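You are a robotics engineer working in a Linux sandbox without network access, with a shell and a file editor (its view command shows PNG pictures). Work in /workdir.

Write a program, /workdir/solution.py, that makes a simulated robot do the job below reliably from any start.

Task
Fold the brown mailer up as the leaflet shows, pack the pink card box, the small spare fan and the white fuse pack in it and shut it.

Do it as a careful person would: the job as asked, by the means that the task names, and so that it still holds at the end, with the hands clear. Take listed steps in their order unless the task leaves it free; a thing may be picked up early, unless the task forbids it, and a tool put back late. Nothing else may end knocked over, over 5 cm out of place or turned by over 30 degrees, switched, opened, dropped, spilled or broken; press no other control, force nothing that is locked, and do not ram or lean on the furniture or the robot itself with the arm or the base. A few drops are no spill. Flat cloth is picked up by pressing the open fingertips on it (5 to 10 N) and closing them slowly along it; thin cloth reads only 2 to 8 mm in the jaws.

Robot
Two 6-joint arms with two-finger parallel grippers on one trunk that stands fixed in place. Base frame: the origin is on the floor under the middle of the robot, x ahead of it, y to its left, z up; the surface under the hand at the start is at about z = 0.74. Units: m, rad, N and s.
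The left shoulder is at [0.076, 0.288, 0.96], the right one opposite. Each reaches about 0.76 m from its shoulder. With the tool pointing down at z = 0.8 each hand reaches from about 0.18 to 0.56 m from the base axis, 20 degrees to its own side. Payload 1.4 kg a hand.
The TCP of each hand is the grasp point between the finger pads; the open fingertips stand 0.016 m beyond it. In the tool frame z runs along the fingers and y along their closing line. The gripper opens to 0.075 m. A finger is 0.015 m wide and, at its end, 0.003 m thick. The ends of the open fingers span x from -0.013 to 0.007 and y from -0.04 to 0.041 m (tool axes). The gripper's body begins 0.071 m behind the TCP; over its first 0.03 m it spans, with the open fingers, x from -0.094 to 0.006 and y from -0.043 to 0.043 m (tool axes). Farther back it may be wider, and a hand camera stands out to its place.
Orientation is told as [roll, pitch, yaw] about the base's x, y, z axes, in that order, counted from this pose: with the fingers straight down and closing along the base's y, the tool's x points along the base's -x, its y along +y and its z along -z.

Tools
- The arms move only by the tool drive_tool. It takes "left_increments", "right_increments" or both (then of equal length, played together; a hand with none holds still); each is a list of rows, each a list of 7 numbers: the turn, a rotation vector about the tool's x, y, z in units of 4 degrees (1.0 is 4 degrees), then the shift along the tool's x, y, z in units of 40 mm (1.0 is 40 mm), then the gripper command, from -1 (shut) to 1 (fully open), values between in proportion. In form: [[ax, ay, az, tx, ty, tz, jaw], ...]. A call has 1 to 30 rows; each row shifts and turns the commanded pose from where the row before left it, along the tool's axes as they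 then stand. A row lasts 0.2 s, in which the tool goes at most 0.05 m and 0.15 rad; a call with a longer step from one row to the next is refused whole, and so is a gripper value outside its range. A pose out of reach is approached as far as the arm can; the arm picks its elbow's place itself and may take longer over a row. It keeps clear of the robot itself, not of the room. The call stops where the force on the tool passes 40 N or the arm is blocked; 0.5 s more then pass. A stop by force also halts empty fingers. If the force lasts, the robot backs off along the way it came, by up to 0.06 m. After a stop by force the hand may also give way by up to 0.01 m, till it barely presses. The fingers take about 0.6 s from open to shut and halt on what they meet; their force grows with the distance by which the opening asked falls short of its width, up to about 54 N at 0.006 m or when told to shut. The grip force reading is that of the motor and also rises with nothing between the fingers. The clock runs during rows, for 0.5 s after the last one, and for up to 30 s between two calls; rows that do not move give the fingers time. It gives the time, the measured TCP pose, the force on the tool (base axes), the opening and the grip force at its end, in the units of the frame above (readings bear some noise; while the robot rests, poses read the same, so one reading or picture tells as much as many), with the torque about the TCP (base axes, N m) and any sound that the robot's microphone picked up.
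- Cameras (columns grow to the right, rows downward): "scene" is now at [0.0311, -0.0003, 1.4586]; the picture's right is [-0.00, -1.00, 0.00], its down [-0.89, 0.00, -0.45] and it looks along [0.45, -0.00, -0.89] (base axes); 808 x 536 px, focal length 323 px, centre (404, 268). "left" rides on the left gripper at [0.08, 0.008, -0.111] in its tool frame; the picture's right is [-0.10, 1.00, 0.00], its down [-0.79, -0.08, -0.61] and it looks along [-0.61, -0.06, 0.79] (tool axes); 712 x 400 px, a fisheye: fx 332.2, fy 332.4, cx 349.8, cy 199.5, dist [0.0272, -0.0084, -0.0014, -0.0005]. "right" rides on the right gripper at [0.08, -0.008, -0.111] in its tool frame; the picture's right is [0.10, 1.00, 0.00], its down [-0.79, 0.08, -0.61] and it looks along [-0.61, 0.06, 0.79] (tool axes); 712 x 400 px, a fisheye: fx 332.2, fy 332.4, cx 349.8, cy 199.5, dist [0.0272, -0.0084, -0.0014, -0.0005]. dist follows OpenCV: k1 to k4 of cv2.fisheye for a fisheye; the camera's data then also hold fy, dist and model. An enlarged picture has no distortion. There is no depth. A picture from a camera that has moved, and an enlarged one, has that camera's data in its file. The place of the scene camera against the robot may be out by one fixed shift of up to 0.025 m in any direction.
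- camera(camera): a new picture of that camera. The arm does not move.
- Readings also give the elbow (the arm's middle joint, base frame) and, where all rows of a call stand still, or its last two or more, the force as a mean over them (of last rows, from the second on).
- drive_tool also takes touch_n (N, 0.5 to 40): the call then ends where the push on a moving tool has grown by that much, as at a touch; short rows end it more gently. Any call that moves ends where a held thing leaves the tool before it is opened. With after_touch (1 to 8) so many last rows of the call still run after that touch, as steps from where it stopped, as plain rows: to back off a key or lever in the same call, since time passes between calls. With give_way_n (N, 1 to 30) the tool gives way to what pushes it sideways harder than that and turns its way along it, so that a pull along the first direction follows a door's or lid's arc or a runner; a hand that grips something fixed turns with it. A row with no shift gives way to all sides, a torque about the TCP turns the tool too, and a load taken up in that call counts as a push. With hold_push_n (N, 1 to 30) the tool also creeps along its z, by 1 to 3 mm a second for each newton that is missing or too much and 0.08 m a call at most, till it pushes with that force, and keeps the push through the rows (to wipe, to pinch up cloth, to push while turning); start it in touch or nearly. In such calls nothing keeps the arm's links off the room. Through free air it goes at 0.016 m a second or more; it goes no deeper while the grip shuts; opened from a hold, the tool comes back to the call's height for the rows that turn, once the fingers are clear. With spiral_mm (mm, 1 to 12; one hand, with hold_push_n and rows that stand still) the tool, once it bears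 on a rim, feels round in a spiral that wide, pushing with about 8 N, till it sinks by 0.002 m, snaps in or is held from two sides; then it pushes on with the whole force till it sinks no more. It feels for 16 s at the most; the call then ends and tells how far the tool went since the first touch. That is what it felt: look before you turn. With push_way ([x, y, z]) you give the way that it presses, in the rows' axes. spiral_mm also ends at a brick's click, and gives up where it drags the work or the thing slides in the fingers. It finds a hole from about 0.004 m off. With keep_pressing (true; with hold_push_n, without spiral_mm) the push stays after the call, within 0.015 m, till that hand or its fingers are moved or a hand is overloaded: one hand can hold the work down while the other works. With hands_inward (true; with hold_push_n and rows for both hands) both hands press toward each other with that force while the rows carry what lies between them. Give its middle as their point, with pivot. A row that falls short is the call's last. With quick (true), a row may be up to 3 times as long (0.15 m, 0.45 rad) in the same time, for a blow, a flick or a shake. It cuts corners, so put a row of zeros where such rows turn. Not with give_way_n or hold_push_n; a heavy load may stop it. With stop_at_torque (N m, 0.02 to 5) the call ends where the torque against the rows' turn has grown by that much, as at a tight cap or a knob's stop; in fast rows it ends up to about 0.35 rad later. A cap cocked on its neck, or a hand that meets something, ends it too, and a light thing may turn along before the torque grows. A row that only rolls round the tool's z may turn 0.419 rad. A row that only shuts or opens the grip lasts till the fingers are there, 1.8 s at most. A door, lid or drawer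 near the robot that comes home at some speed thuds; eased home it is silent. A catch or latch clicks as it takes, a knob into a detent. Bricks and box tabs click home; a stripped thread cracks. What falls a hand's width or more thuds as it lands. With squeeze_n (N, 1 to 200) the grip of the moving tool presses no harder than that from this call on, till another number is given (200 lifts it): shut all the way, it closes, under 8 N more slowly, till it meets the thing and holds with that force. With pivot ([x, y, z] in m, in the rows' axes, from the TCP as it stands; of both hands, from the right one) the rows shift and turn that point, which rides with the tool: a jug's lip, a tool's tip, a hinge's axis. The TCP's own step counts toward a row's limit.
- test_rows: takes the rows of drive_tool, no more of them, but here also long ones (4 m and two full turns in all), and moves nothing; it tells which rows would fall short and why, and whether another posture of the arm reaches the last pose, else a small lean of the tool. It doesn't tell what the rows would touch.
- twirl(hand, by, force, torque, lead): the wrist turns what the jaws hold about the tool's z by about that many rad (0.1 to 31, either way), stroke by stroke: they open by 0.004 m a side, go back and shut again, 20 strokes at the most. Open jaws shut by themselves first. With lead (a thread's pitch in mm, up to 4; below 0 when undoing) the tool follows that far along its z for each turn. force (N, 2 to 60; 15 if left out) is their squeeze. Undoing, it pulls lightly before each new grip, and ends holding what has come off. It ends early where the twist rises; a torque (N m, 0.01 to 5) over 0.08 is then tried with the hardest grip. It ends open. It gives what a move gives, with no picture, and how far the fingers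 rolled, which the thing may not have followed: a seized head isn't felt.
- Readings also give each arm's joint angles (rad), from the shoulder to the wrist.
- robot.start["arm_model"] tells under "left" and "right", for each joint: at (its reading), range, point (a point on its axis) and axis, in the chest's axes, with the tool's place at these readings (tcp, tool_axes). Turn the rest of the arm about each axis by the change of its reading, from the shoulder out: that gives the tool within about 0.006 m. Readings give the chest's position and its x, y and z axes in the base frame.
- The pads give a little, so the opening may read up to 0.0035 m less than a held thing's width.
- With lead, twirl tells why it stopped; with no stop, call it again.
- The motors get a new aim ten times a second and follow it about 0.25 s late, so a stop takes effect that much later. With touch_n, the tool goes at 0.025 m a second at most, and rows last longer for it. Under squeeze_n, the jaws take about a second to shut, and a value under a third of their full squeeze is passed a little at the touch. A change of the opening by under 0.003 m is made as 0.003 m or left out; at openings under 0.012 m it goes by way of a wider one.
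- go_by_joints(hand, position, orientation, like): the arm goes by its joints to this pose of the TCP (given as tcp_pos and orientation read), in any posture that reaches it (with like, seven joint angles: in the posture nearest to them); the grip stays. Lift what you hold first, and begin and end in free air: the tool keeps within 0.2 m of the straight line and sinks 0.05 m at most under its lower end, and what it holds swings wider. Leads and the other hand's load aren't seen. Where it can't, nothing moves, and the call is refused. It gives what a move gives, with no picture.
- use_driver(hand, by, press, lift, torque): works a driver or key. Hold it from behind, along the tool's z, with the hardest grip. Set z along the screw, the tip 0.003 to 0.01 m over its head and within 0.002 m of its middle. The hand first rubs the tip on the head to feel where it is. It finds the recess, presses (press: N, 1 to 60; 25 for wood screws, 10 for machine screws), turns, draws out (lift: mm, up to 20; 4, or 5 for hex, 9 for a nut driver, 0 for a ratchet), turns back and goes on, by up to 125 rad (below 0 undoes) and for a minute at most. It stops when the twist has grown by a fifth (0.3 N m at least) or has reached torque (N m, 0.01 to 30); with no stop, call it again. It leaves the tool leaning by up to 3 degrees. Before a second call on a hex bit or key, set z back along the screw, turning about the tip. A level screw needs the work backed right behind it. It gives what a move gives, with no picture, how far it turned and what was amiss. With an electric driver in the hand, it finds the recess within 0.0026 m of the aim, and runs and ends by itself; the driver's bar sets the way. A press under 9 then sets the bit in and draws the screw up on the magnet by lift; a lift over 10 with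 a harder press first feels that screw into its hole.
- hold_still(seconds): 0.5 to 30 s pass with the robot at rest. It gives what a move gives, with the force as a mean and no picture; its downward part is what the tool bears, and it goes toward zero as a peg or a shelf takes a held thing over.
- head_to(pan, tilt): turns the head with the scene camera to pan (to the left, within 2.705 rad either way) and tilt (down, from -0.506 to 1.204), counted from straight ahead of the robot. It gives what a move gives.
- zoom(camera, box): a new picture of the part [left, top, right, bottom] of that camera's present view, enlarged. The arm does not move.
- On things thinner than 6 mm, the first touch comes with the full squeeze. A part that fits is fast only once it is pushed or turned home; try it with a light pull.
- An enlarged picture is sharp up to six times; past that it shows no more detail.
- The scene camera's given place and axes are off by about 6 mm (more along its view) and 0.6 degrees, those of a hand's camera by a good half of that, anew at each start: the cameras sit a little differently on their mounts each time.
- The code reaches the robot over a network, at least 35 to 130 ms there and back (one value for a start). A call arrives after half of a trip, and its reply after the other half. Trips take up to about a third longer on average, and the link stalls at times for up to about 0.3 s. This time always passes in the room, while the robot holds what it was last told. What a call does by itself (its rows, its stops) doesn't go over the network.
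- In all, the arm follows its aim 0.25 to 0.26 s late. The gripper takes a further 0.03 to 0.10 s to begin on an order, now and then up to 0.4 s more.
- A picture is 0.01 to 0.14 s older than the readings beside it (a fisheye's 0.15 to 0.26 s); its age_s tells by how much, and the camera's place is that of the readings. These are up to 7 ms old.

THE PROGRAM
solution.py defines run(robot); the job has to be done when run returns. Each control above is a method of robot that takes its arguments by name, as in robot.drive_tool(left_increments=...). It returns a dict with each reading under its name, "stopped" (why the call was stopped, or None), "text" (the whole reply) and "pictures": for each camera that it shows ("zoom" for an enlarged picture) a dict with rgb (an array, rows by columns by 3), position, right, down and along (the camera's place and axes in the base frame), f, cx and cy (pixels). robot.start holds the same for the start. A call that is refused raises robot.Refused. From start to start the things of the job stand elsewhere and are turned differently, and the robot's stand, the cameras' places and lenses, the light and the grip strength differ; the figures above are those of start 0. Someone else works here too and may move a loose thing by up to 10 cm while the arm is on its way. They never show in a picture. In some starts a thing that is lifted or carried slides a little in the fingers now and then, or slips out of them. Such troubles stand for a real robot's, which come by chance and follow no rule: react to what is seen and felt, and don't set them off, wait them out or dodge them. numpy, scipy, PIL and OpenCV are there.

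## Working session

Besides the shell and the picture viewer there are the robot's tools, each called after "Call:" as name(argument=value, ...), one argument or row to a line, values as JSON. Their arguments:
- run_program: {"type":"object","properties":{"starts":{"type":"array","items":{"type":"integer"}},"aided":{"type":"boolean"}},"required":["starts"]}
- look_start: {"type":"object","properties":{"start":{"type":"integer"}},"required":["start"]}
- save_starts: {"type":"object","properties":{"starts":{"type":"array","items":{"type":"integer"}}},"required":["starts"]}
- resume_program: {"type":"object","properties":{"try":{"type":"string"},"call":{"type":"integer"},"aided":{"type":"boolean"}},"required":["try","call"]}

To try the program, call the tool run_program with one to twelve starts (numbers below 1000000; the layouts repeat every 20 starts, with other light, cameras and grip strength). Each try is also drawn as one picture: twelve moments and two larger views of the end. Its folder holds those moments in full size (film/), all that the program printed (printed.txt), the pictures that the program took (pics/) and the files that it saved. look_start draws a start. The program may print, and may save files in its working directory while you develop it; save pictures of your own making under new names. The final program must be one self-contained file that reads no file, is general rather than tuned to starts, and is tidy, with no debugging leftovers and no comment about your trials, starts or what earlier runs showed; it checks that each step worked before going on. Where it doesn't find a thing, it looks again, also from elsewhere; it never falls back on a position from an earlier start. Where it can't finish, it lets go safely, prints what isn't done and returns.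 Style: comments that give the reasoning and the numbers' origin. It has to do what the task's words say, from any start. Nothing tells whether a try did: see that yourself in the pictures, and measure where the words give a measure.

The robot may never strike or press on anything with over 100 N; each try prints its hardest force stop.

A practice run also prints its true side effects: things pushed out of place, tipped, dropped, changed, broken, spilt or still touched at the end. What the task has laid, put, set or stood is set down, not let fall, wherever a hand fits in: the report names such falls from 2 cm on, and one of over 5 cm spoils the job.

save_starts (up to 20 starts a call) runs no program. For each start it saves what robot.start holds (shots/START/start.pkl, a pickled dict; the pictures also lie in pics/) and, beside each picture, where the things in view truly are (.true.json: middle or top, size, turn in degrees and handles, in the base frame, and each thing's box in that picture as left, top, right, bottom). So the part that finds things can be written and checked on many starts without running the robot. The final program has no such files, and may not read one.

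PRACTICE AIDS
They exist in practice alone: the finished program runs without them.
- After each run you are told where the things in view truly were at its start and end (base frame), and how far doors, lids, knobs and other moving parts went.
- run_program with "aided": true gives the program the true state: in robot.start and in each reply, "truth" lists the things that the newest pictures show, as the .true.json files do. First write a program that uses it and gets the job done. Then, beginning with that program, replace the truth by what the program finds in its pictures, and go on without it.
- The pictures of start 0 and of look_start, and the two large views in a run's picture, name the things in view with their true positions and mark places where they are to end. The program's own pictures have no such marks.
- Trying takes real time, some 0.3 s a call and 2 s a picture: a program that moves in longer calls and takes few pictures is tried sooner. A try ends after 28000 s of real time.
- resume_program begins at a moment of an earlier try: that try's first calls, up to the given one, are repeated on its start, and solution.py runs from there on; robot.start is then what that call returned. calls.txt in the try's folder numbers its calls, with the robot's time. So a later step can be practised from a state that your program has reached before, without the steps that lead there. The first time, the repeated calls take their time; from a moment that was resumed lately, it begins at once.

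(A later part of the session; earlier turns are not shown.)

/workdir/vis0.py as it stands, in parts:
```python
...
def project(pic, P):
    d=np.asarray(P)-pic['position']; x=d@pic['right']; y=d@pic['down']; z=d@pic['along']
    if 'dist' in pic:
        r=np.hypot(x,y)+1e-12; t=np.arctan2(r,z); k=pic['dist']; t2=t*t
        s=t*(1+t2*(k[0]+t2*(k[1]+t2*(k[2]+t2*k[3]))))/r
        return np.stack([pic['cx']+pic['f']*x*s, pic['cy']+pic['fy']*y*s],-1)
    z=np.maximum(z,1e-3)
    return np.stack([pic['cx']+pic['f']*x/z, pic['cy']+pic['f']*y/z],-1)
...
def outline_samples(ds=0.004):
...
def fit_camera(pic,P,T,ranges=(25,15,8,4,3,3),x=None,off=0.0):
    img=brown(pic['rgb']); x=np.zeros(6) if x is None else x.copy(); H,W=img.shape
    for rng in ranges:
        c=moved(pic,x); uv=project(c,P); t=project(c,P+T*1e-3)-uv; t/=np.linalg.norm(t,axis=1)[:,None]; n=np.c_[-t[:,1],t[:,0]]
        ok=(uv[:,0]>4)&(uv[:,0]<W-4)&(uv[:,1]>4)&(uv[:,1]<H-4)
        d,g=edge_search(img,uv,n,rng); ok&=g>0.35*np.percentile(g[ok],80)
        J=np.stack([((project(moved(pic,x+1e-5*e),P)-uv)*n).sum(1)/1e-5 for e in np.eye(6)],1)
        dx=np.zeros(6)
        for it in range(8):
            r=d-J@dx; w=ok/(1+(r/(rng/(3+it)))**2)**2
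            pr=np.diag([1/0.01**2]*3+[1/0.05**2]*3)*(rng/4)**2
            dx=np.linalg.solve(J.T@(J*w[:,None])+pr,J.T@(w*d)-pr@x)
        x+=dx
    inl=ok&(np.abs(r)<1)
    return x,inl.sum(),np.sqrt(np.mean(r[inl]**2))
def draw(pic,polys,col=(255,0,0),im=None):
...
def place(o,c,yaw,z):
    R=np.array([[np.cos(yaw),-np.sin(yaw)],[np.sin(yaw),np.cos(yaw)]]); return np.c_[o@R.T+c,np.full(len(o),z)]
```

View /workdir/pics/a.png

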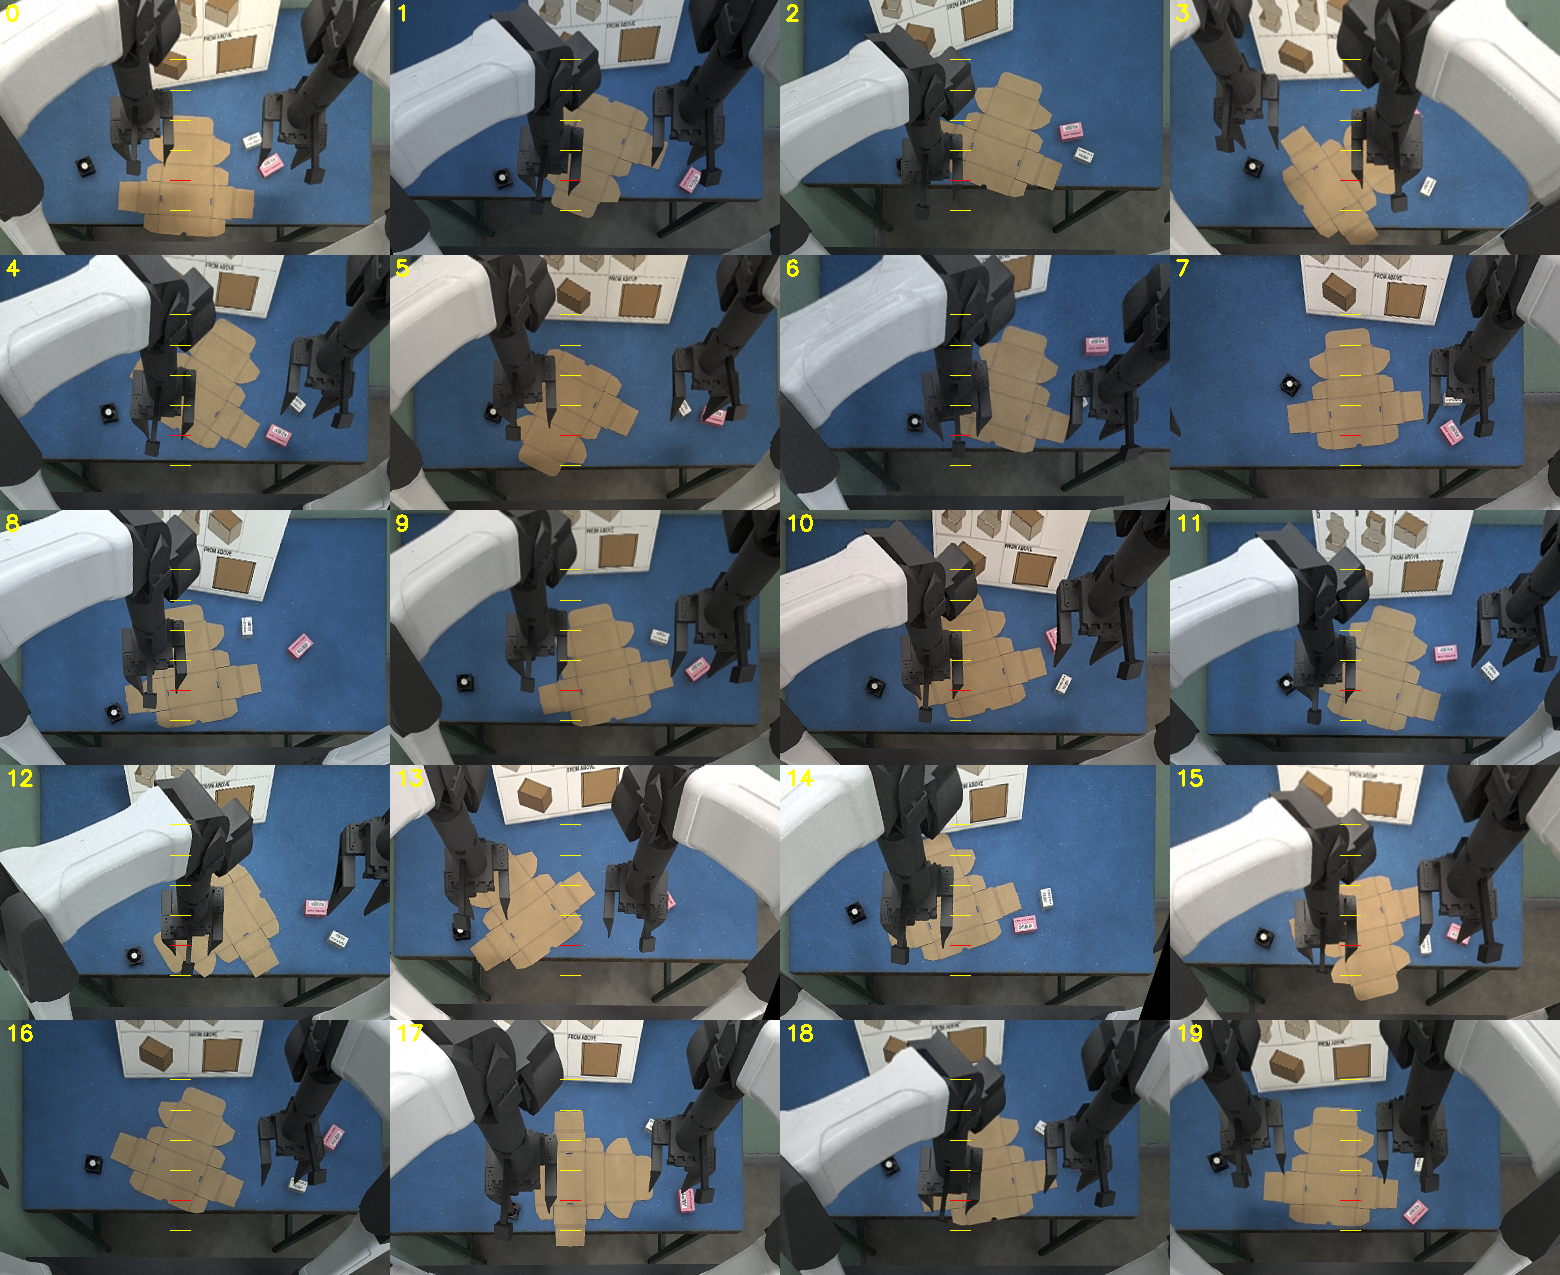

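```bash
cd /workdir
cat > lib1.py <<'E'
import numpy as np, cv2, pickle
from scipy.spatial.transform import Rotation as Rot
np.set_printoptions(precision=4, suppress=True, linewidth=200)
R0 = np.diag([-1.0, 1.0, -1.0])
SG={'left':1,'right':-1}
def rv(v): return cv2.Rodrigues(np.asarray(v,float))[0]
def logR(R): return Rot.from_matrix(R).as_rotvec()
def rpyR(o): return Rot.from_euler('xyz', o).as_matrix() @ R0
def Rrpy(R): return Rot.from_matrix(R @ R0).as_euler('xyz')
def deg(r,p,y): return rpyR(np.radians([r,p,y]))
def Rx(a): c,s=np.cos(a),np.sin(a); return np.array([[1,0,0],[0,c,-s],[0,s,c]])
def Ry(a): c,s=np.cos(a),np.sin(a); return np.array([[c,0,s],[0,1,0],[-s,0,c]])
def Rz(a): c,s=np.cos(a),np.sin(a); return np.array([[c,-s,0],[s,c,0],[0,0,1]])
RT=np.array([[0,0,1.],[0,1,0],[-1,0,0]])
LIM=np.array([[-2.5831,3.0194],[-1.5359,2.0595],[0.0349,3.0543],[-1.5359,1.5359],[0.0349,3.1067],[-2.0595,2.0595]])
WT=np.array([0.044,0,0.1663])
def chain(h,q):
    sg=SG[h]; B=Rz(-sg*q[0]); p1=np.array([0.06,0.3*sg,0.96]); p2=p1+B@[0.02,0,0]
    A2=B@Ry(q[1]); p3=p2+A2@[0,0,0.264]; A3=A2@Ry(q[2]-np.pi/2); p4=p3+A3@[0.245,0,0.06]
    A4=A3@Ry(q[3]); w=p4+A4@[0.074,0,0]; A5=A4@Rz(sg*(q[4]-np.pi/2)); R=A5@Rx(-sg*q[5])@RT
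    return w+R@WT,R,np.array([p1,p2,p3,p4,w,w]),np.array([[0,0,-sg],B[:,1],B[:,1],B[:,1],sg*A4[:,2],-sg*A5[:,0]])
def fk(h,q): return chain(h,q)[:2]
def ik(h,p,R):
    sg=SG[h]; w=np.asarray(p)-R@WT-[0.06,0.3*sg,0.96]; az=np.arctan2(w[1],w[0]); M=Rz(-az)@R@RT.T
    phi=np.arctan2(-M[2,0],M[0,0]); b=np.arcsin(np.clip(M[1,0],-1,1))
    if phi<-np.pi/2: phi+=2*np.pi
    N=(Ry(phi)@Rz(b)).T@M; c=np.arctan2(N[2,1],N[1,1])
    r=np.hypot(w[0],w[1])-0.02-0.074*np.cos(phi); z=w[2]+0.074*np.sin(phi)
    l1,l2=0.264,np.hypot(0.245,0.06); d=(r*r+z*z-l1*l1-l2*l2)/(2*l1*l2); e=np.arccos(np.clip(d,-1,1))
    q2=np.arctan2(r,z)-np.arctan2(l2*np.sin(e),l1+l2*np.cos(e)); q3=e+np.arctan2(0.06,0.245)
    if d>1: q3=-d
    return np.array([-sg*az,q2,q3,phi-q2-q3+np.pi/2,np.pi/2+sg*b,-sg*c])
def margin(q): return min((q-LIM[:,0]).min(),(LIM[:,1]-q).min())
def axesR(z,x=None,y=None):
    z=np.array(z,float); z/=np.linalg.norm(z)
    if x is None: x=np.cross(y,z)
    x=np.array(x,float); x-=z*(x@z); x/=np.linalg.norm(x)
    return np.c_[x,np.cross(z,x),z]
LOG=[]
def say(*a):
    with open('log.txt','a') as f: print(*a,file=f)
class Bot:
    def __init__(s, robot):
        s.robot=robot; s.last=robot.start; s.cmd={}; s.jaw={}; s.log=[]
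        for h in SG:
            s.cmd[h]=s.pose(h); s.jaw[h]=min(1,s.last[h+'_opening']/0.075*2-1)
    def pose(s,h): return np.array(s.last[h+'_tcp_pos']), rpyR(s.last[h+'_orientation'])
    def q(s,h): return ik(h,*s.pose(h))
    def rows(s,h,path):
        p,R=s.cmd[h]; out=[]
        for (p1,R1,j) in path:
            out.append([*(np.degrees(logR(R.T@R1))/4),*(R.T@(p1-p)/0.04),float(j)]); p,R=p1,R1
        return [[float(x) for x in r] for r in out]
    def run(s,paths,**kw):
        n=max(len(p) for p in paths.values())
        paths={h:p+[p[-1]]*(n-len(p)) for h,p in paths.items()}
        for h,p in paths.items():
            m=min(margin(ik(h,*e[:2])) for e in p)
            if m<0.01: raise RuntimeError(f'out of reach {h} {m} {p[-1][0]} {ik(h,*p[-1][:2])}')
        for i in range(0,n,30):
            a={h+'_increments':s.rows(h,p[i:i+30]) for h,p in paths.items()}
            s.last=s.robot.drive_tool(**a,**kw)
            for h,p in paths.items():
                e=p[i:i+30][-1]; s.cmd[h]=(e[0],e[1]); s.jaw[h]=e[2]
            s.log.append((dict(s.cmd),s.last))
            if s.last['stopped'] or not s.last['text'].startswith('time'):
                say('STOPPED',s.last['stopped'],s.last['text'].split('time:')[0]); break
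        return s.last
    def line(s,h,p=None,R=None,jaw=None,step=0.03,turn=0.12,frm=None,n=None):
        p0,Ra=frm or s.cmd[h]
        p=p0 if p is None else np.array(p,float); R=Ra if R is None else R
        w=logR(Ra.T@R)
        n=n or int(max(1,np.ceil(np.linalg.norm(p-p0)/step),np.ceil(np.linalg.norm(w)/turn)))
        j=s.jaw[h] if jaw is None else jaw
        return [(p0+(p-p0)*k/n,Ra@rv(w*k/n),j) for k in range(1,n+1)]
    def jline(s,h,p,R,jaw=None):
        q0=ik(h,*s.cmd[h]); q1=ik(h,np.array(p,float),R); j=s.jaw[h] if jaw is None else jaw
        for n in range(1,200):
            L=[fk(h,q0+(q1-q0)*k/n) for k in range(n+1)]
            if all(np.linalg.norm(a[0]-b[0])<0.04 and np.linalg.norm(logR(a[1].T@b[1]))<0.14 for a,b in zip(L,L[1:])): break
        return [(a,b,j) for a,b in L[1:]]
    def go(s,h,p=None,R=None,jaw=None,step=0.03,hold=0,**kw):
        L=s.line(h,p,R,jaw,step); return s.run({h:L+[L[-1]]*hold},**kw)
    def jgo(s,h,p,R,jaw=None,hold=0,**kw):
        L=s.jline(h,p,R,jaw); return s.run({h:L+[L[-1]]*hold},**kw)
    def show(s,h,tag=''):
        p,R=s.pose(h); pc,Rc=s.cmd[h]
        say(tag,h[0],'t',s.last['time'],'p',p,'err mm',np.round((p-pc)*1000,1),'deg',np.round(np.degrees(logR(R@Rc.T)),1),'F',s.last[h+'_force'],'op',s.last[h+'_opening'])
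E
cat > exp.py <<'E'
def run(robot):
    b=Bot(robot); rng=np.random.default_rng(1); cal=[]; trk=[]
    T={t['name']:t for t in robot.start['truth']}
    c=np.array(T['brown mailer']['centre'])
    c0=np.array([min(c[0],0.44),c[1],0])
    for h,sg in SG.items(): b.jgo(h,[0.22,sg*0.48,0.98],deg(0,0,0))
    for h,sg in SG.items():
        n=0
        while n<26:
            p=c0+[rng.uniform(-0.06,0.1),sg*rng.uniform(-0.05,0.15),rng.uniform(0.82,0.92)]
            R=deg(sg*rng.uniform(-40,25),rng.uniform(-30,20),0)@Rz(sg*rng.uniform(-1.2,2.6))
            if margin(ik(h,p,R))<0.08: continue
            cam=p+R@[0.08,0,-0.111]; al=R@[-0.61,0,0.79]; d=c+[0.04,0,0]-cam
            if d@al/np.linalg.norm(d)<0.9: continue
            L=b.jline(h,p,R)
            if min(e[0][2] for e in L)<0.80: continue
            b.run({h:L+[L[-1]]*2}); n+=1
            r=robot.camera(camera=h); cal.append((h,b.cmd[h],b.last,r['pictures'][h]))
            if n%3==0:
                q=ik(h,*b.cmd[h])
                for k in range(4):
                    q=q+rng.uniform(-0.025,0.025,6)
                    if margin(q)>0.02: b.go(h,*fk(h,q),hold=1)
        b.jgo(h,[0.22,sg*0.48,0.98],deg(0,0,0))
    pickle.dump((cal,b.log,robot.start),open('log.pkl','wb'))
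E
cat lib1.py exp.py > solution.py
python3 - <<'E'
from lib1 import *
s=pickle.load(open('shots/3/start.pkl','rb'))
for h in SG:
    q=np.array(s[h+'_joint angles'])[[0,1,3,4,5,6]]
    print(q,ik(h,np.array(s[h+'_tcp_pos']),rpyR(s[h+'_orientation'])),fk(h,q)[0],s[h+'_tcp_pos'])
    q=np.array([0.3,0.5,1.2,0.4,0.9,-1.5]); print(ik(h,*fk(h,q))-q)
E
```

```text
[0.297 0.398 1.449 1.281 1.566 0.295] [0.2971 0.3997 1.4477 1.2821 1.5651 0.2951] [0.3769 0.1888 0.9535] [0.3769, 0.1886, 0.9533]
[ 0. -0.  0. -0.  0.  0.]
[0.717 0.192 1.48  1.461 1.56  0.712] [0.7181 0.1919 1.4802 1.4604 1.5602 0.7131] [ 0.2577 -0.0871  1.0138] [0.2576, -0.0868, 1.0138]
[ 0. -0.  0. -0.  0.  0.]
```

Call:
run_program(
  starts=[0,7],
  aided=true,
)

```text
start 0: the program ran to its end; ended at 239 s after 172 calls; force stops 0; side effects: none; picture: runs/006_start0/film.png
truly, at the start (base frame, m): brown mailer middle [0.323, -0.016, 0.741], turned -94.0 degrees; pink card box middle [0.43, -0.286, 0.748], turned 121.0 degrees; brown mailer inside top [0.327, -0.016, 0.743], turned -94.0 degrees; small spare fan middle [0.427, 0.31, 0.748], turned -158.0 degrees; white fuse pack middle [0.508, -0.228, 0.748], turned 112.0 degrees; brown mailer right inner wall middle [0.311, -0.204, 0.741], turned to -0.0 degrees (shut 90.0, open 0.0); brown mailer left outer wall middle [0.331, 0.104, 0.741], turned to -0.0 degrees (shut 90.0, open 0.0); brown mailer right wall top middle [0.313, -0.171, 0.741], turned to -0.0 degrees (shut 90.0, open 0.0); brown mailer left wall top middle [0.333, 0.138, 0.741], turned to -0.0 degrees (shut 90.0, open 0.0); brown mailer left front ear middle [0.249, 0.096, 0.741], turned to -0.0 degrees (shut 90.0, open 0.0); brown mailer left back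 ear middle [0.412, 0.086, 0.741], turned to 0.0 degrees (shut 90.0, open 0.0); brown mailer right outer wall middle [0.316, -0.136, 0.741], turned to -0.0 degrees (shut 90.0, open 0.0); brown mailer left inner wall middle [0.335, 0.172, 0.741], turned to -0.0 degrees (shut 90.0, open 0.0); brown mailer right back ear middle [0.398, -0.129, 0.741], turned to 0.0 degrees (shut 90.0, open 0.0); brown mailer front wall middle [0.241, -0.011, 0.741], turned to -0.0 degrees (shut 90.0, open 0.0); brown mailer back wall middle [0.406, -0.021, 0.741], turned to -0.0 degrees (shut 90.0, open 0.0)
truly, at the end (base frame, m): brown mailer middle [0.323, -0.016, 0.741], turned -94.0 degrees; pink card box middle [0.43, -0.286, 0.748], turned 121.0 degrees; brown mailer inside top [0.327, -0.016, 0.743], turned -94.0 degrees; small spare fan middle [0.427, 0.31, 0.748], turned -158.0 degrees; white fuse pack middle [0.508, -0.228, 0.748], turned 112.0 degrees; brown mailer right inner wall middle [0.311, -0.204, 0.741], turned to -0.0 degrees (shut 90.0, open 0.0); brown mailer left inner wall middle [0.335, 0.172, 0.741], turned to -0.0 degrees (shut 90.0, open 0.0); brown mailer right wall top middle [0.313, -0.171, 0.741], turned to -0.0 degrees (shut 90.0, open 0.0); brown mailer left wall top middle [0.333, 0.138, 0.741], turned to -0.0 degrees (shut 90.0, open 0.0); brown mailer right outer wall middle [0.316, -0.136, 0.741], turned to -0.0 degrees (shut 90.0, open 0.0); brown mailer right front ear middle [0.235, -0.118, 0.741], turned to -0.0 degrees (shut 90.0, open 0.0); brown mailer left front ear middle [0.249, 0.096, 0.741], turned to -0.0 degrees (shut 90.0, open 0.0)
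truly, parts that move: brown mailer right inner wall turns from 90 (shut) to 0 (open) degrees: -0 at the start, -0 to -0 on the way, -0 at the end; brown mailer left outer wall turns from 90 (shut) to 0 (open) degrees: -0 at the start, -0 to -0 on the way, -0 at the end; brown mailer right wall top turns from 90 (shut) to 0 (open) degrees: -0 at the start, -0 to -0 on the way, -0 at the end; brown mailer left wall top turns from 90 (shut) to 0 (open) degrees: -0 at the start, -0 to -0 on the way, -0 at the end; brown mailer left front ear turns from 90 (shut) to 0 (open) degrees: -0 at the start, -0 to -0 on the way, -0 at the end; brown mailer left back ear turns from 90 (shut) to 0 (open) degrees: 0 at the start, 0 to 0 on the way, 0 at the end; brown mailer right outer wall turns from 90 (shut) to 0 (open) degrees: -0 at the start, -0 to -0 on the way, -0 at the end; brown mailer left inner wall turns from 90 (shut) to 0 (open) degrees: -0 at the start, -0 to -0 on the way, -0 at the end

start 7: the program ran to its end; ended at 237 s after 172 calls; force stops 0; side effects: none; picture: runs/006_start7/film.png
truly, at the start (base frame, m): brown mailer middle [0.471, -0.017, 0.741], turned -84.0 degrees; pink card box middle [0.396, -0.326, 0.748], turned 34.0 degrees; brown mailer inside top [0.475, -0.017, 0.743], turned -84.0 degrees; small spare fan middle [0.555, 0.193, 0.748], turned 56.0 degrees; white fuse pack middle [0.508, -0.331, 0.748], turned 91.0 degrees; brown mailer right front ear middle [0.401, -0.132, 0.741], turned to -0.0 degrees (shut 90.0, open 0.0); brown mailer right inner wall middle [0.49, -0.205, 0.741], turned to -0.0 degrees (shut 90.0, open 0.0); brown mailer right wall top middle [0.487, -0.171, 0.741], turned to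 -0.0 degrees (shut 90.0, open 0.0); brown mailer right outer wall middle [0.483, -0.136, 0.741], turned to -0.0 degrees (shut 90.0, open 0.0); brown mailer front wall middle [0.389, -0.026, 0.741], turned to 0.0 degrees (shut 90.0, open 0.0); brown mailer right back ear middle [0.563, -0.116, 0.741], turned to 0.0 degrees (shut 90.0, open 0.0); brown mailer left inner wall middle [0.451, 0.171, 0.741], turned to -0.0 degrees (shut 90.0, open 0.0); brown mailer left front ear middle [0.379, 0.082, 0.741], turned to -0.0 degrees (shut 90.0, open 0.0); brown mailer back wall middle [0.554, -0.008, 0.741], turned to -0.0 degrees (shut 90.0, open 0.0); brown mailer left wall top middle [0.455, 0.137, 0.741], turned to -0.0 degrees (shut 90.0, open 0.0); brown mailer right lid wing middle [0.645, -0.1, 0.741], turned to 0.0 degrees (shut 90.0, open 0.0)
truly, at the end (base frame, m): brown mailer middle [0.471, -0.017, 0.741], turned -84.0 degrees; pink card box middle [0.396, -0.326, 0.748], turned 34.0 degrees; brown mailer inside top [0.475, -0.017, 0.743], turned -84.0 degrees; small spare fan middle [0.555, 0.193, 0.748], turned 56.0 degrees; white fuse pack middle [0.508, -0.331, 0.748], turned 91.0 degrees; brown mailer left inner wall middle [0.451, 0.171, 0.741], turned to -0.0 degrees (shut 90.0, open 0.0)
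truly, parts that move: brown mailer right front ear turns from 90 (shut) to 0 (open) degrees: -0 at the start, -0 to -0 on the way, -0 at the end; brown mailer right inner wall turns from 90 (shut) to 0 (open) degrees: -0 at the start, -0 to -0 on the way, -0 at the end; brown mailer right wall top turns from 90 (shut) to 0 (open) degrees: -0 at the start, -0 to -0 on the way, -0 at the end; brown mailer right outer wall turns from 90 (shut) to 0 (open) degrees: -0 at the start, -0 to -0 on the way, -0 at the end; brown mailer front wall turns from 90 (shut) to 0 (open) degrees: 0 at the start, 0 to 0 on the way, 0 at the end; brown mailer right back ear turns from 90 (shut) to 0 (open) degrees: 0 at the start, 0 to 0 on the way, 0 at the end; brown mailer left inner wall turns from 90 (shut) to 0 (open) degrees: -0 at the start, -0 to -0 on the way, -0 at the end; brown mailer left front ear turns from 90 (shut) to 0 (open) degrees: -0 at the start, -0 to -0 on the way, -0 at the end
```

```bash
cd /workdir; cat > t4.py <<'E'
from lib1 import *
from PIL import Image, ImageDraw
im=np.full((4*200,6*250,3),255,'u1'); row=0
for st in (0,7):
  cal,log,start=pickle.load(open(f'runs/006_start{st}/log.pkl','rb'))
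  for h in SG:
    qc=np.array([ik(h,*c[h]) for c,r in log]); qm=np.array([ik(h,np.array(r[h+'_tcp_pos']),rpyR(r[h+'_orientation'])) for c,r in log])
    d=np.diff(qc,axis=0); e=(qc-qm)[1:]; mv=np.abs(d).max(1)>1e-5
    big=np.abs(d)>0.05
    print(st,h,'lag+',[round(np.mean(e[big[:,j]&(d[:,j]>0),j])*1000,1) for j in range(6)],'lag-',[round(np.mean(e[big[:,j]&(d[:,j]<0),j])*1000,1) for j in range(6)],'sd',np.round([np.std((e[:,j]*np.sign(d[:,j]))[big[:,j]])*1000 for j in range(6)],1))
    for j in range(6):
        cv2.line(im,(j*250,row*200+100),(j*250+240,row*200+100),(200,200,200)); cv2.line(im,(j*250+120,row*200),(j*250+120,row*200+190),(200,200,200))
        for a,b_ in zip(d[mv,j],e[mv,j]): cv2.circle(im,(int(j*250+120+110*np.tanh(a/0.1)),int(row*200+100-b_*3500)),2,(0,0,0),-1)
    row+=1
cv2.imwrite('pics/a.png',im)
E
python3 t4.py | sed 's/np.float64//g'
```

```text
0 left lag+ [(4.1), (12.6), (10.2), (6.3), (8.4), (6.0)] lag- [(-5.1), (-17.3), (-7.4), (-11.1), (-8.2), (-6.6)] sd [3.  4.4 5.7 4.8 2.2 3.3]
0 right lag+ [(1.9), (12.9), (7.7), (8.7), (7.2), (5.3)] lag- [(-1.6), (-11.6), (-10.4), (-10.3), (-10.0), (-6.9)] sd [4.  4.5 5.1 4.8 2.5 4.9]
7 left lag+ [(2.7), (16.4), (3.7), (14.7), (10.0), (8.7)] lag- [(-4.5), (-16.9), (-20.3), (-6.9), (-9.7), (-7.3)] sd [ 2.6  4.4 12.3  7.2  2.2  2.9]
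7 right lag+ [(3.7), (16.7), (2.5), (15.1), (6.7), (9.9)] lag- [(-3.1), (-14.9), (-15.5), (-7.6), (-10.2), (-7.7)] sd [1.9 3.8 8.4 5.2 3.  2.9]
```

View /workdir/pics/a.png

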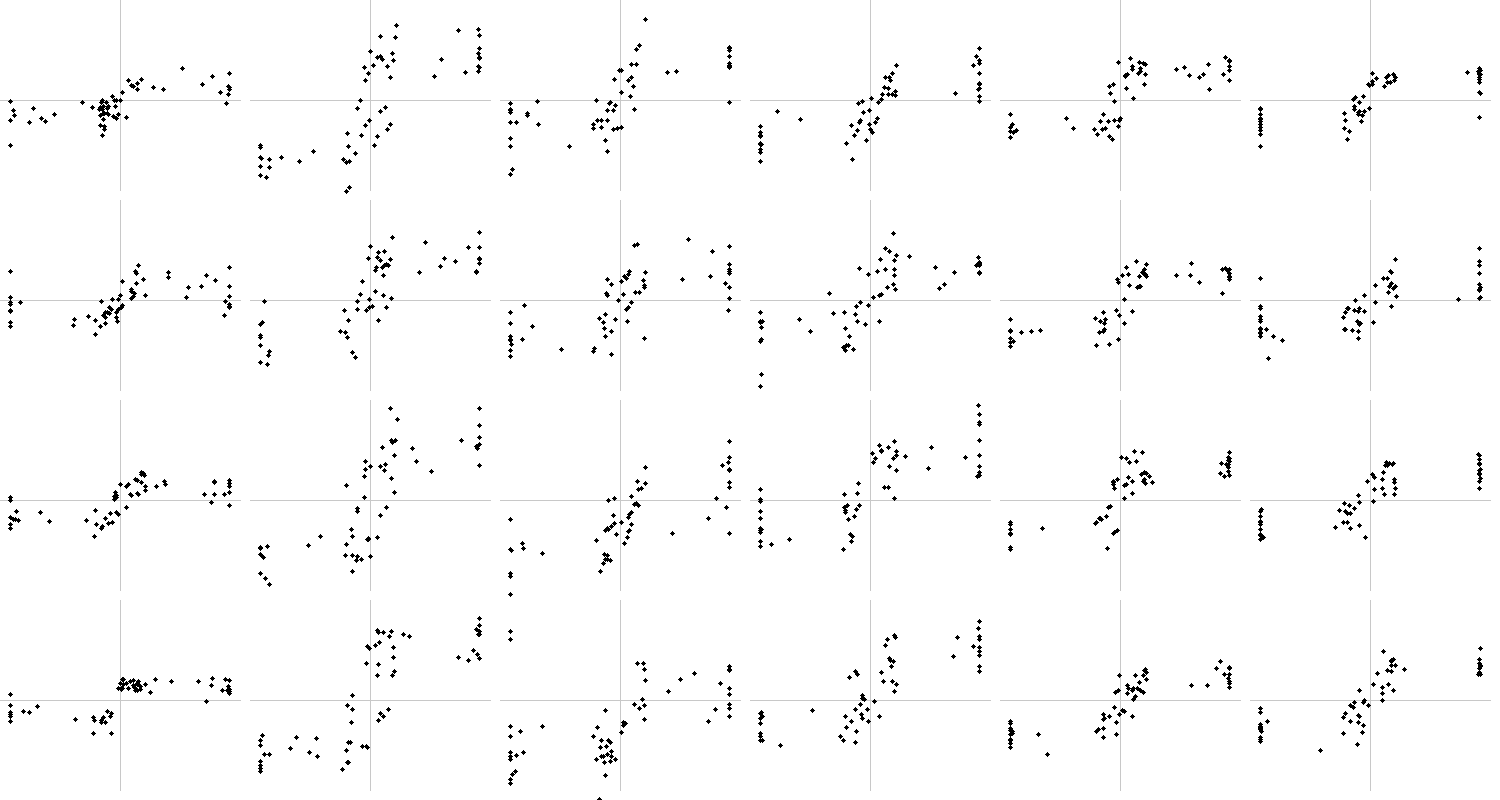

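```bash
cd /workdir; cat > t5.py <<'E'
from lib1 import *
exec(open('vis0.py').read().replace("return x,inl.sum(),np.sqrt(np.mean(r[inl]**2))","return x,inl.sum(),J.T@(J*w[:,None])"))
D={}
for st in (0,7):
  cal,log,start=pickle.load(open(f'runs/006_start{st}/log.pkl','rb'))
  T={t['name']:t for t in start['truth']}
  c=np.array(T['brown mailer']['centre'][:2]); d=np.array(T['brown mailer right inner wall']['handles'][0])-T['brown mailer left inner wall']['handles'][0]; yaw=np.arctan2(d[1],d[0])
  P2,T2=outline_samples(); P=place(P2,c,yaw,0.7428); Tt=place(T2,[0,0],yaw,0)
  for h in SG:
    L=[]; 
    for hh,cmd,r,pic in cal:
        if hh!=h: continue
        best=max((fit_camera(pic,P,Tt,rg) for rg in ((25,15,8,4,3,3),(40,25,15,8,4,3,3))),key=lambda t:t[1])
        x,n,H=best; p,R=np.array(r[h+'_tcp_pos']),rpyR(r[h+'_orientation'])
        C=np.c_[pic['right'],pic['down'],pic['along']]
        L.append(dict(q=ik(h,p,R),qc=ik(h,*cmd),x=x,n=n,H=H,pos=pic['position'],C=C,mp=R.T@(pic['position']-p),mR=R.T@C,pic=pic))
    print(st,h,[l['n'] for l in L]); print(np.mean([l['mp'] for l in L],0),np.std([l['mp'] for l in L],0),np.mean([l['mR'] for l in L],0).T.ravel())
    D[st,h]=L
pickle.dump(D,open('cal.pkl','wb'))
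E
python3 t5.py | sed 's/np.int64//g'
cat > t6.py <<'E'
from lib1 import *
from scipy.optimize import least_squares
D=pickle.load(open('cal.pkl','rb'))
def grav(h,q):
    p,R,P,A=chain(h,q)
    pts=[((P[1]+P[2])/2,1.4,1),((P[2]+P[3])/2,1.0,2),((P[3]+P[4])/2,0.45,3),(P[4]+R@[0,0,0.01],0.4,4),(P[4]+R@[0.008,0,0.085],0.75,5)]
    return np.array([sum(np.cross(c-P[j],[0,0,-9.81*m])@A[j] for c,m,k in pts if k>=j) for j in range(6)])
for key,L in D.items():
  h=key[1]; L=[l for l in L if l['n']>100]
  for l in L: l['g']=grav(h,l['q']); l['s']=np.clip((l['qc']-l['q'])/0.005,-1,1); l['S']=np.linalg.cholesky(l['H']).T/0.35
  for use in ('o','og','ogb','ogbs','ogbsk'):
    def res(x,out=False):
        r=[];E=[]
        for l in L:
            q=l['q']+x[:6]+('g' in use)*x[12:18]*l['g']/np.array([1,6,5,1.5,0.5,0.1])+('b' in use)*x[18:24]*np.tanh(l['g']/0.03)*[0,0,0,1,1,1]+('s' in use)*x[24:30]*l['s']+('k' in use)*x[30:36]*(l['q']-[0.6,0.6,1.3,0.8,1.57,0])
            p,R=fk(h,q); pos=p+R@(l['mp']+x[6:9]); C=R@rv(x[9:12])@l['mR']
            e=np.r_[pos-l['pos']-l['x'][:3],logR(C@l['C'].T@rv(l['x'][3:]).T)]
            r.append(l['S']@e); E.append(np.r_[e[:3]+np.cross(e[3:],p-pos),e[3:]])
        if out: return np.array(E)
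        return np.r_[np.ravel(r),x/0.02]
    s=least_squares(res,np.zeros(36),loss='soft_l1',f_scale=5,x_scale=0.01); E=res(s.x,True)*1000
    print(key,use,'cost',round(s.cost),'rms mm/mrad',np.round(E.std(0),1))
    if use in('ogbsk',): print(np.round(s.x*1000,1).reshape(6,6))
E
python3 t6.py
```

```text
0 left [(270), (207), (166), (176), (204), (194), (210), (101), (250), (168), (205), (216), (189), (160), (204), (184), (240), (188), (218), (204), (199), (135), (234), (211), (244), (181)]
[ 0.0803  0.0079 -0.1116] [0.0003 0.0002 0.0002] [-0.0971  0.9953 -0.0004 -0.7869 -0.077  -0.6123 -0.6094 -0.0591  0.7906]
0 right [(225), (199), (167), (265), (208), (169), (235), (187), (280), (184), (175), (189), (239), (241), (237), (169), (202), (237), (194), (216), (267), (224), (194), (193), (169), (203)]
[ 0.0805 -0.0078 -0.111 ] [0.0002 0.0002 0.0002] [ 0.0983  0.9952  0.0005 -0.7869  0.078  -0.6121 -0.6092  0.0597  0.7908]
7 left [(254), (237), (281), (194), (237), (208), (297), (226), (129), (262), (179), (225), (210), (206), (226), (240), (232), (204), (223), (224), (235), (254), (212), (233), (196), (243)]
[ 0.0803  0.0078 -0.1116] [0.0003 0.0003 0.0002] [-0.0988  0.9951 -0.0001 -0.7865 -0.0782 -0.6126 -0.6096 -0.0605  0.7904]
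7 right [(252), (196), (284), (197), (202), (216), (270), (221), (263), (223), (238), (170), (274), (206), (189), (207), (181), (194), (224), (194), (259), (253), (208), (191), (178), (193)]
[ 0.0809 -0.0078 -0.1104] [0.0002 0.0003 0.0001] [ 0.0965  0.9953  0.0009 -0.787   0.0769 -0.6122 -0.6094  0.0584  0.7907]
(0, 'left') o cost 11335 rms mm/mrad [1.6 2.  1.2 3.4 6.6 4.2]
(0, 'left') og cost 8179 rms mm/mrad [0.9 1.8 1.1 5.  4.1 4.1]
(0, 'left') ogb cost 7548 rms mm/mrad [1.  1.7 1.1 4.7 3.6 4. ]
(0, 'left') ogbs cost 5542 rms mm/mrad [0.7 1.5 1.  5.  3.4 3.4]
(0, 'left') ogbsk cost 5094 rms mm/mrad [0.7 1.3 1.  4.7 3.6 3.4]
[[-15.  -17.6 -26.   34.   14.5 -18.1]
 [  2.3  -4.1  -3.8   3.4  -9.5 -37.9]
 [ -0.   27.9   6.7  -2.3   1.1   1.3]
 [  0.   -0.   -0.    3.7   1.6  -4.1]
 [ -3.7  -1.    0.7   0.5  -1.4   0.5]
 [ -5.9 -36.1   2.4  -2.7  20.3  -2. ]]
(0, 'right') o cost 9754 rms mm/mrad [1.6 1.3 1.4 3.2 5.  3.7]
(0, 'right') og cost 5613 rms mm/mrad [1.2 1.6 0.9 5.6 4.3 3.6]
(0, 'right') ogb cost 5547 rms mm/mrad [1.2 1.6 0.9 5.5 4.2 3.6]
(0, 'right') ogbs cost 4258 rms mm/mrad [1.1 1.5 0.9 6.1 4.4 2.7]
(0, 'right') ogbsk cost 3661 rms mm/mrad [1.  1.2 0.9 5.1 4.3 3.8]
[[ -3.4 -38.8  44.7 -47.4 -24.6  38.6]
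 [  5.8  -3.6  -1.7  -0.4   3.7 -17.9]
 [  0.    6.1  -3.6  19.7  23.1  46.5]
 [  0.   -0.    0.    1.4   2.1 -12.3]
 [ -3.4   0.3   0.2  -0.4   0.3  -0.9]
 [ 10.2  14.8   1.3   7.6  18.6   1.5]]
(7, 'left') o cost 9307 rms mm/mrad [1.1 2.  1.  4.7 4.3 3.4]
(7, 'left') og cost 6823 rms mm/mrad [0.9 1.9 0.6 6.  3.2 3.7]
(7, 'left') ogb cost 6533 rms mm/mrad [0.9 1.9 0.6 5.7 3.  3.2]
(7, 'left') ogbs cost 4281 rms mm/mrad [0.6 1.5 0.7 4.7 3.  2. ]
(7, 'left') ogbsk cost 4066 rms mm/mrad [0.7 1.3 0.7 4.2 2.8 2.1]
[[-11.9  17.4 -16.6  22.2   7.   30. ]
 [  1.   -1.7  -4.8  -7.3   0.    8.1]
 [ -0.    2.5  -3.7  11.4  12.6 -36.3]
 [  0.   -0.   -0.    3.8   0.5  11.9]
 [ -3.3  -1.3  -0.1   0.2  -0.6  -0.8]
 [ -7.6  -4.4   2.1   3.9  21.6  -1. ]]
(7, 'right') o cost 5183 rms mm/mrad [0.9 0.9 0.9 2.  3.5 2.6]
(7, 'right') og cost 4047 rms mm/mrad [0.9 0.9 0.7 1.9 3.4 2.6]
(7, 'right') ogb cost 3951 rms mm/mrad [0.9 0.9 0.7 1.7 3.1 2.6]
(7, 'right') ogbs cost 2610 rms mm/mrad [0.8 0.6 0.6 1.6 3.1 1.6]
(7, 'right') ogbsk cost 2385 rms mm/mrad [0.7 0.6 0.6 1.7 2.9 2. ]
[[ -9.4 -14.5   5.3 -15.9 -24.2  -4.4]
 [ -4.4   4.9  -2.6   5.9   0.5  -0.3]
 [ -0.    0.3  15.6  -3.1 -15.4  37.2]
 [ -0.    0.    0.    1.4   3.1 -13.7]
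 [ -3.2  -0.8  -0.2  -0.6  -0.2  -0.8]
 [  5.5  10.5  -2.5  -9.6 -16.4  -0.1]]
```

```bash
cd /workdir
cat > t7.py <<'E'
from lib1 import *
from scipy.optimize import least_squares
exec(open('t6.py').read().split('for key,L')[0])
O={}
for key,L in D.items():
  h=key[1]; L=[l for l in L if l['n']>100]
  for l in L:
    l['g']=grav(h,l['q']); l['s']=np.clip((l['qc']-l['q'])/0.005,-1,1)
    l['S']=np.linalg.cholesky(np.linalg.inv(np.linalg.inv(l['H'])*1.0+np.diag([0.0007**2]*3+[0.003**2]*3))).T
  def res(x,out=False):
        r=[];E=[]
        for l in L:
            q=l['q']+x[:6]+x[12:18]*l['g']/np.array([1,6,5,1.5,0.5,0.1])-0.0034*l['s']*[1,0,0,0,0,0]
            p,R=fk(h,q); pos=p+R@(l['mp']+x[6:9]); C=R@rv(x[9:12])@l['mR']
            e=np.r_[pos-l['pos']-l['x'][:3],logR(C@l['C'].T@rv(l['x'][3:]).T)]
            r.append(l['S']@e); E.append(np.r_[e[:3]+np.cross(e[3:],p-pos),e[3:]])
        if out: return np.array(E)
        return np.r_[np.ravel(r),x/np.r_[[0.025]*6,[0.0025]*3,[0.004]*3,[0.01]*6]]
  s=least_squares(res,np.zeros(18),x_scale=0.01); E=res(s.x,True)*1000
  print(key,round(s.cost),np.round(E.std(0),1),np.round(s.x*1000,1)); O[key]=np.round(s.x,4).tolist()
src=open('t6.py').read()
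open('calfix.py','w').write('CAL='+repr(O)+'\n'+src[src.index('def grav'):src.index('for key,L')]+'''
def qerr(h,q): x=np.array(CAL[START,h]); return x[:6]+x[12:18]*grav(h,q)/np.array([1,6,5,1.5,0.5,0.1])
def true2read(h,p,R): q=ik(h,np.array(p,float),R); return fk(h,q-qerr(h,q))
def read2true(h,p,R): q=ik(h,p,R); return fk(h,q+qerr(h,q))
''')
E
python3 t7.py
cat > ex0.py <<'E'
TZ=0.74
LAG=np.array([5,15,10,10,9,8])*1e-3
class X(Bot):
    """true-frame moves with friction feed-forward"""
    def __init__(s,robot):
        super().__init__(robot); s.des={h:read2true(h,*s.pose(h)) for h in SG}; s.lag={h:ik(h,*s.cmd[h])-s.q(h) for h in SG}
    def true(s,h): return read2true(h,*s.pose(h))
    def conv(s,h,L):
        out=[]; qp=ik(h,*s.des[h])
        for p,R,j in L:
            q=ik(h,p,R); s.lag[h]=np.clip(s.lag[h]+2.0*(q-qp),-LAG,LAG); qp=q
            a=fk(h,q-qerr(h,q)+s.lag[h]); out.append((a[0],a[1],j))
        s.des[h]=L[-1][:2]; return out
    def path(s,h,W,step=0.02,turn=0.1):
        L=[]; frm=s.des[h]; j=s.jaw[h]
        for w in W:
            if len(w)>2 and w[2] is not None: j=w[2]
            L+=s.line(h,w[0],w[1],j,step,turn,frm,n=w[3] if len(w)>3 else None); frm=L[-1][:2]
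        return L
    def mv(s,step=0.02,hold=0,kw={},**P):
        return s.run({h:s.conv(h,(lambda L:L+[L[-1]]*hold)(s.path(h,W,step))) for h,W in P.items()},**kw)
    def jmv(s,h,p,R,jaw=None):
        q0=ik(h,*s.des[h]); q1=ik(h,np.array(p,float),R); j=s.jaw[h] if jaw is None else jaw
        for n in range(1,200):
            L=[fk(h,q0+(q1-q0)*k/n) for k in range(n+1)]
            if all(np.linalg.norm(a[0]-b[0])<0.03 and np.linalg.norm(logR(a[1].T@b[1]))<0.1 for a,b in zip(L,L[1:])): break
        s.run({h:s.conv(h,[(a,b,j) for a,b in L[1:]])})
    def state(s,r=None):
        r=r or s.last; T={t['name'].replace('brown mailer ',''):t for t in r.get('truth',[])}
        s.T=getattr(s,'T',{}); s.T.update(T)
        m=T.get('brown mailer')
        o=(f"M{m['centre']},{m['yaw']},{m['tilt']} " if m else '')
        return o+' '.join(''.join(w[0] for w in n.split())+('r' if n=='lid' else '')+'='+str(round(t['now'])) for n,t in sorted(T.items()) if 'now' in t and abs(t['now'])>0.5)
    def rep(s,tag,*hs):
        o=tag+' '
        for h in hs:
            p,R=s.true(h); o+=f"{h[0]} e{np.round((p-s.des[h][0])*1000,1).tolist()} F{s.last[h+'_force']} "
        snd=[l for l in s.last['text'].split('\n') if 'sound' in l or 'click' in l or 'thud' in l]
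        say(o+s.state(),*snd)
    def frame(s):
        s.state(); T=s.T; m=T['brown mailer']; a=np.radians(m['yaw'])
        s.c=np.array([*m['centre'][:2],TZ]); s.F=Rz(a)
    def P(s,u,v,z): return s.c+s.F@np.array([u,v,z])/1000
    def D(s,u,v,z): return s.F@np.array([u,v,z],float)
    def look(s,half=0.26):
        pic=s.robot.start['pictures']['scene'] if 'scene' in s.robot.start['pictures'] else s.robot.camera(camera='scene')['pictures']['scene']
        d=s.c+[0.03,0,0.04]-pic['position']; z=d@pic['along']
        u=pic['cx']+pic['f']*(d@pic['right'])/z; v=pic['cy']+pic['f']*(d@pic['down'])/z
        w=pic['f']*half/z; hh=w*536/808
        r=s.robot.zoom(camera='scene',box=[int(u-w),int(v-hh),int(u+w),int(v+hh)]); say('   look',s.state(r)); return r
def tip(p,R,off=(0,0,0.016)): return np.array(p)-R@np.array(off)
E
cat > exp.py <<'E'
START=0
def run(robot):
    b=X(robot); b.frame()
    for h,sg in SG.items(): b.jmv(h,[0.25,sg*0.42,0.95],deg(0,0,0))
    b.look(); b.frame()
    RL=axesR(b.D(0.35,0,-1),y=b.D(-1,0,0))
    b.mv(left=[(tip(b.P(30,0,60),RL),RL,-1)]); b.rep('above','left')
    for z in (10,3,-3,-9,-15):
        b.mv(left=[(tip(b.P(30,0,z),RL),RL)],step=0.01); b.rep(f'z{z}','left')
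    a=np.radians(25); RR=axesR(b.D(-np.sin(a),0,-np.cos(a)),y=b.D(-1,0,0)); off=(0,-0.039,0.016)
    b.mv(right=[(tip(b.P(235,25,50),RR,off),RR,1)])
    for u,z in ((235,8),(235,0),(235,-5),(225,-5),(218,-5),(212,-5),(208,0),(208,5),(208,10),(208,16),(206,24),(195,30),(180,35)):
        b.mv(right=[(tip(b.P(u,25,z),RR,off),RR)],step=0.005); b.rep(f'u{u} z{z}','right')
        if z in (10,35): robot.camera(camera='right')
    b.look()
E
cat > mk.sh <<'E'
cat lib1.py calfix.py ex0.py exp.py > solution.py
E
sh mk.sh
```

```text
(0, 'left') 122 [0.7 1.5 0.9 4.8 4.1 3.5] [-15.9  30.5 -23.1  39.2  14.9  19.9   2.   -0.2  -1.9   2.   -8.9  -0.4   0.   -5.7   3.9  14.7  -4.7  -4.3]
(0, 'right') 153 [1.2 1.4 1.  6.4 3.9 3. ] [  1.3 -48.6  36.1 -50.2 -19.1  23.5   5.7  -1.1  -3.   -1.    1.8   0.8   0.   13.4   7.    9.4  12.6  -0.5]
(7, 'left') 82 [0.8 1.3 0.8 4.5 3.2 2.6] [ -8.8  20.5 -26.4  29.9  10.   24.8   0.7  -2.4  -2.8  -6.3  -0.2   0.2  -0.   -1.7   5.2  15.   -2.    0.2]
(7, 'right') 55 [0.8 0.7 0.8 1.9 3.4 1.7] [ -7.9 -20.8  13.3 -20.6 -21.3  -0.9  -4.1   4.8  -4.2   5.6   1.4  -1.5  -0.    6.2   7.    6.2   2.7   0.3]
```

Call:
run_program(
  starts=[0],
  aided=true,
)

```text
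start 0: the program ran to its end; ended at 34 s after 26 calls; force stops 0; side effects: spares box is still touched; picture: runs/007_start0/film.png
truly, at the start (base frame, m): brown mailer middle [0.323, -0.016, 0.741], turned -94.0 degrees; pink card box middle [0.43, -0.286, 0.748], turned 121.0 degrees; brown mailer inside top [0.327, -0.016, 0.743], turned -94.0 degrees; small spare fan middle [0.427, 0.31, 0.748], turned -158.0 degrees; white fuse pack middle [0.508, -0.228, 0.748], turned 112.0 degrees; brown mailer right inner wall middle [0.311, -0.204, 0.741], turned to -0.0 degrees (shut 90.0, open 0.0); brown mailer left outer wall middle [0.331, 0.104, 0.741], turned to -0.0 degrees (shut 90.0, open 0.0); brown mailer right wall top middle [0.313, -0.171, 0.741], turned to -0.0 degrees (shut 90.0, open 0.0); brown mailer left wall top middle [0.333, 0.138, 0.741], turned to -0.0 degrees (shut 90.0, open 0.0); brown mailer left front ear middle [0.249, 0.096, 0.741], turned to -0.0 degrees (shut 90.0, open 0.0); brown mailer left back ear middle [0.412, 0.086, 0.741], turned to 0.0 degrees (shut 90.0, open 0.0); brown mailer right outer wall middle [0.316, -0.136, 0.741], turned to -0.0 degrees (shut 90.0, open 0.0); brown mailer left inner wall middle [0.335, 0.172, 0.741], turned to -0.0 degrees (shut 90.0, open 0.0); brown mailer right back ear middle [0.398, -0.129, 0.741], turned to 0.0 degrees (shut 90.0, open 0.0); brown mailer front wall middle [0.241, -0.011, 0.741], turned to -0.0 degrees (shut 90.0, open 0.0); brown mailer back wall middle [0.406, -0.021, 0.741], turned to -0.0 degrees (shut 90.0, open 0.0)
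truly, at the end (base frame, m): brown mailer middle [0.323, -0.016, 0.741], turned -94.0 degrees; pink card box middle [0.43, -0.286, 0.748], turned 121.0 degrees; brown mailer inside top [0.327, -0.017, 0.743], turned -94.0 degrees; small spare fan middle [0.427, 0.31, 0.748], turned -158.0 degrees; white fuse pack middle [0.508, -0.228, 0.748], turned 112.0 degrees; brown mailer right wall top middle [0.313, -0.171, 0.742], turned to -0.0 degrees (shut 90.0, open 0.0); brown mailer right inner wall middle [0.311, -0.205, 0.742], turned to -0.0 degrees (shut 90.0, open 0.0); brown mailer right outer wall middle [0.316, -0.136, 0.741], turned to 0.0 degrees (shut 90.0, open 0.0); brown mailer front wall middle [0.241, -0.011, 0.741], turned to 0.0 degrees (shut 90.0, open 0.0); brown mailer back wall middle [0.406, -0.022, 0.741], turned to 0.0 degrees (shut 90.0, open 0.0); brown mailer right back ear middle [0.398, -0.129, 0.741], turned to 0.0 degrees (shut 90.0, open 0.0); brown mailer right front ear middle [0.235, -0.118, 0.742], turned to 0.0 degrees (shut 90.0, open 0.0); brown mailer left outer wall middle [0.331, 0.104, 0.741], turned to 0.0 degrees (shut 90.0, open 0.0); brown mailer left front ear middle [0.249, 0.096, 0.742], turned to 0.0 degrees (shut 90.0, open 0.0); brown mailer left back ear middle [0.412, 0.086, 0.742], turned to 0.0 degrees (shut 90.0, open 0.0); brown mailer right lid wing middle [0.481, -0.127, 0.741], turned to 0.0 degrees (shut 90.0, open 0.0)
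truly, parts that move: brown mailer right inner wall turns from 90 (shut) to 0 (open) degrees: -0 at the start, -0 to -0 on the way, -0 at the end; brown mailer left outer wall turns from 90 (shut) to 0 (open) degrees: -0 at the start, -0 to -0 on the way, 0 at the end; brown mailer right wall top turns from 90 (shut) to 0 (open) degrees: -0 at the start, -0 to -0 on the way, -0 at the end; brown mailer left wall top turns from 90 (shut) to 0 (open) degrees: -0 at the start, -0 to -0 on the way, -0 at the end; brown mailer left front ear turns from 90 (shut) to 0 (open) degrees: -0 at the start, -0 to -0 on the way, 0 at the end; brown mailer left back ear turns from 90 (shut) to 0 (open) degrees: 0 at the start, 0 to 0 on the way, 0 at the end; brown mailer right outer wall turns from 90 (shut) to 0 (open) degrees: -0 at the start, -0 to -0 on the way, 0 at the end; brown mailer left inner wall turns from 90 (shut) to 0 (open) degrees: -0 at the start, -0 to -0 on the way, -0 at the end
```

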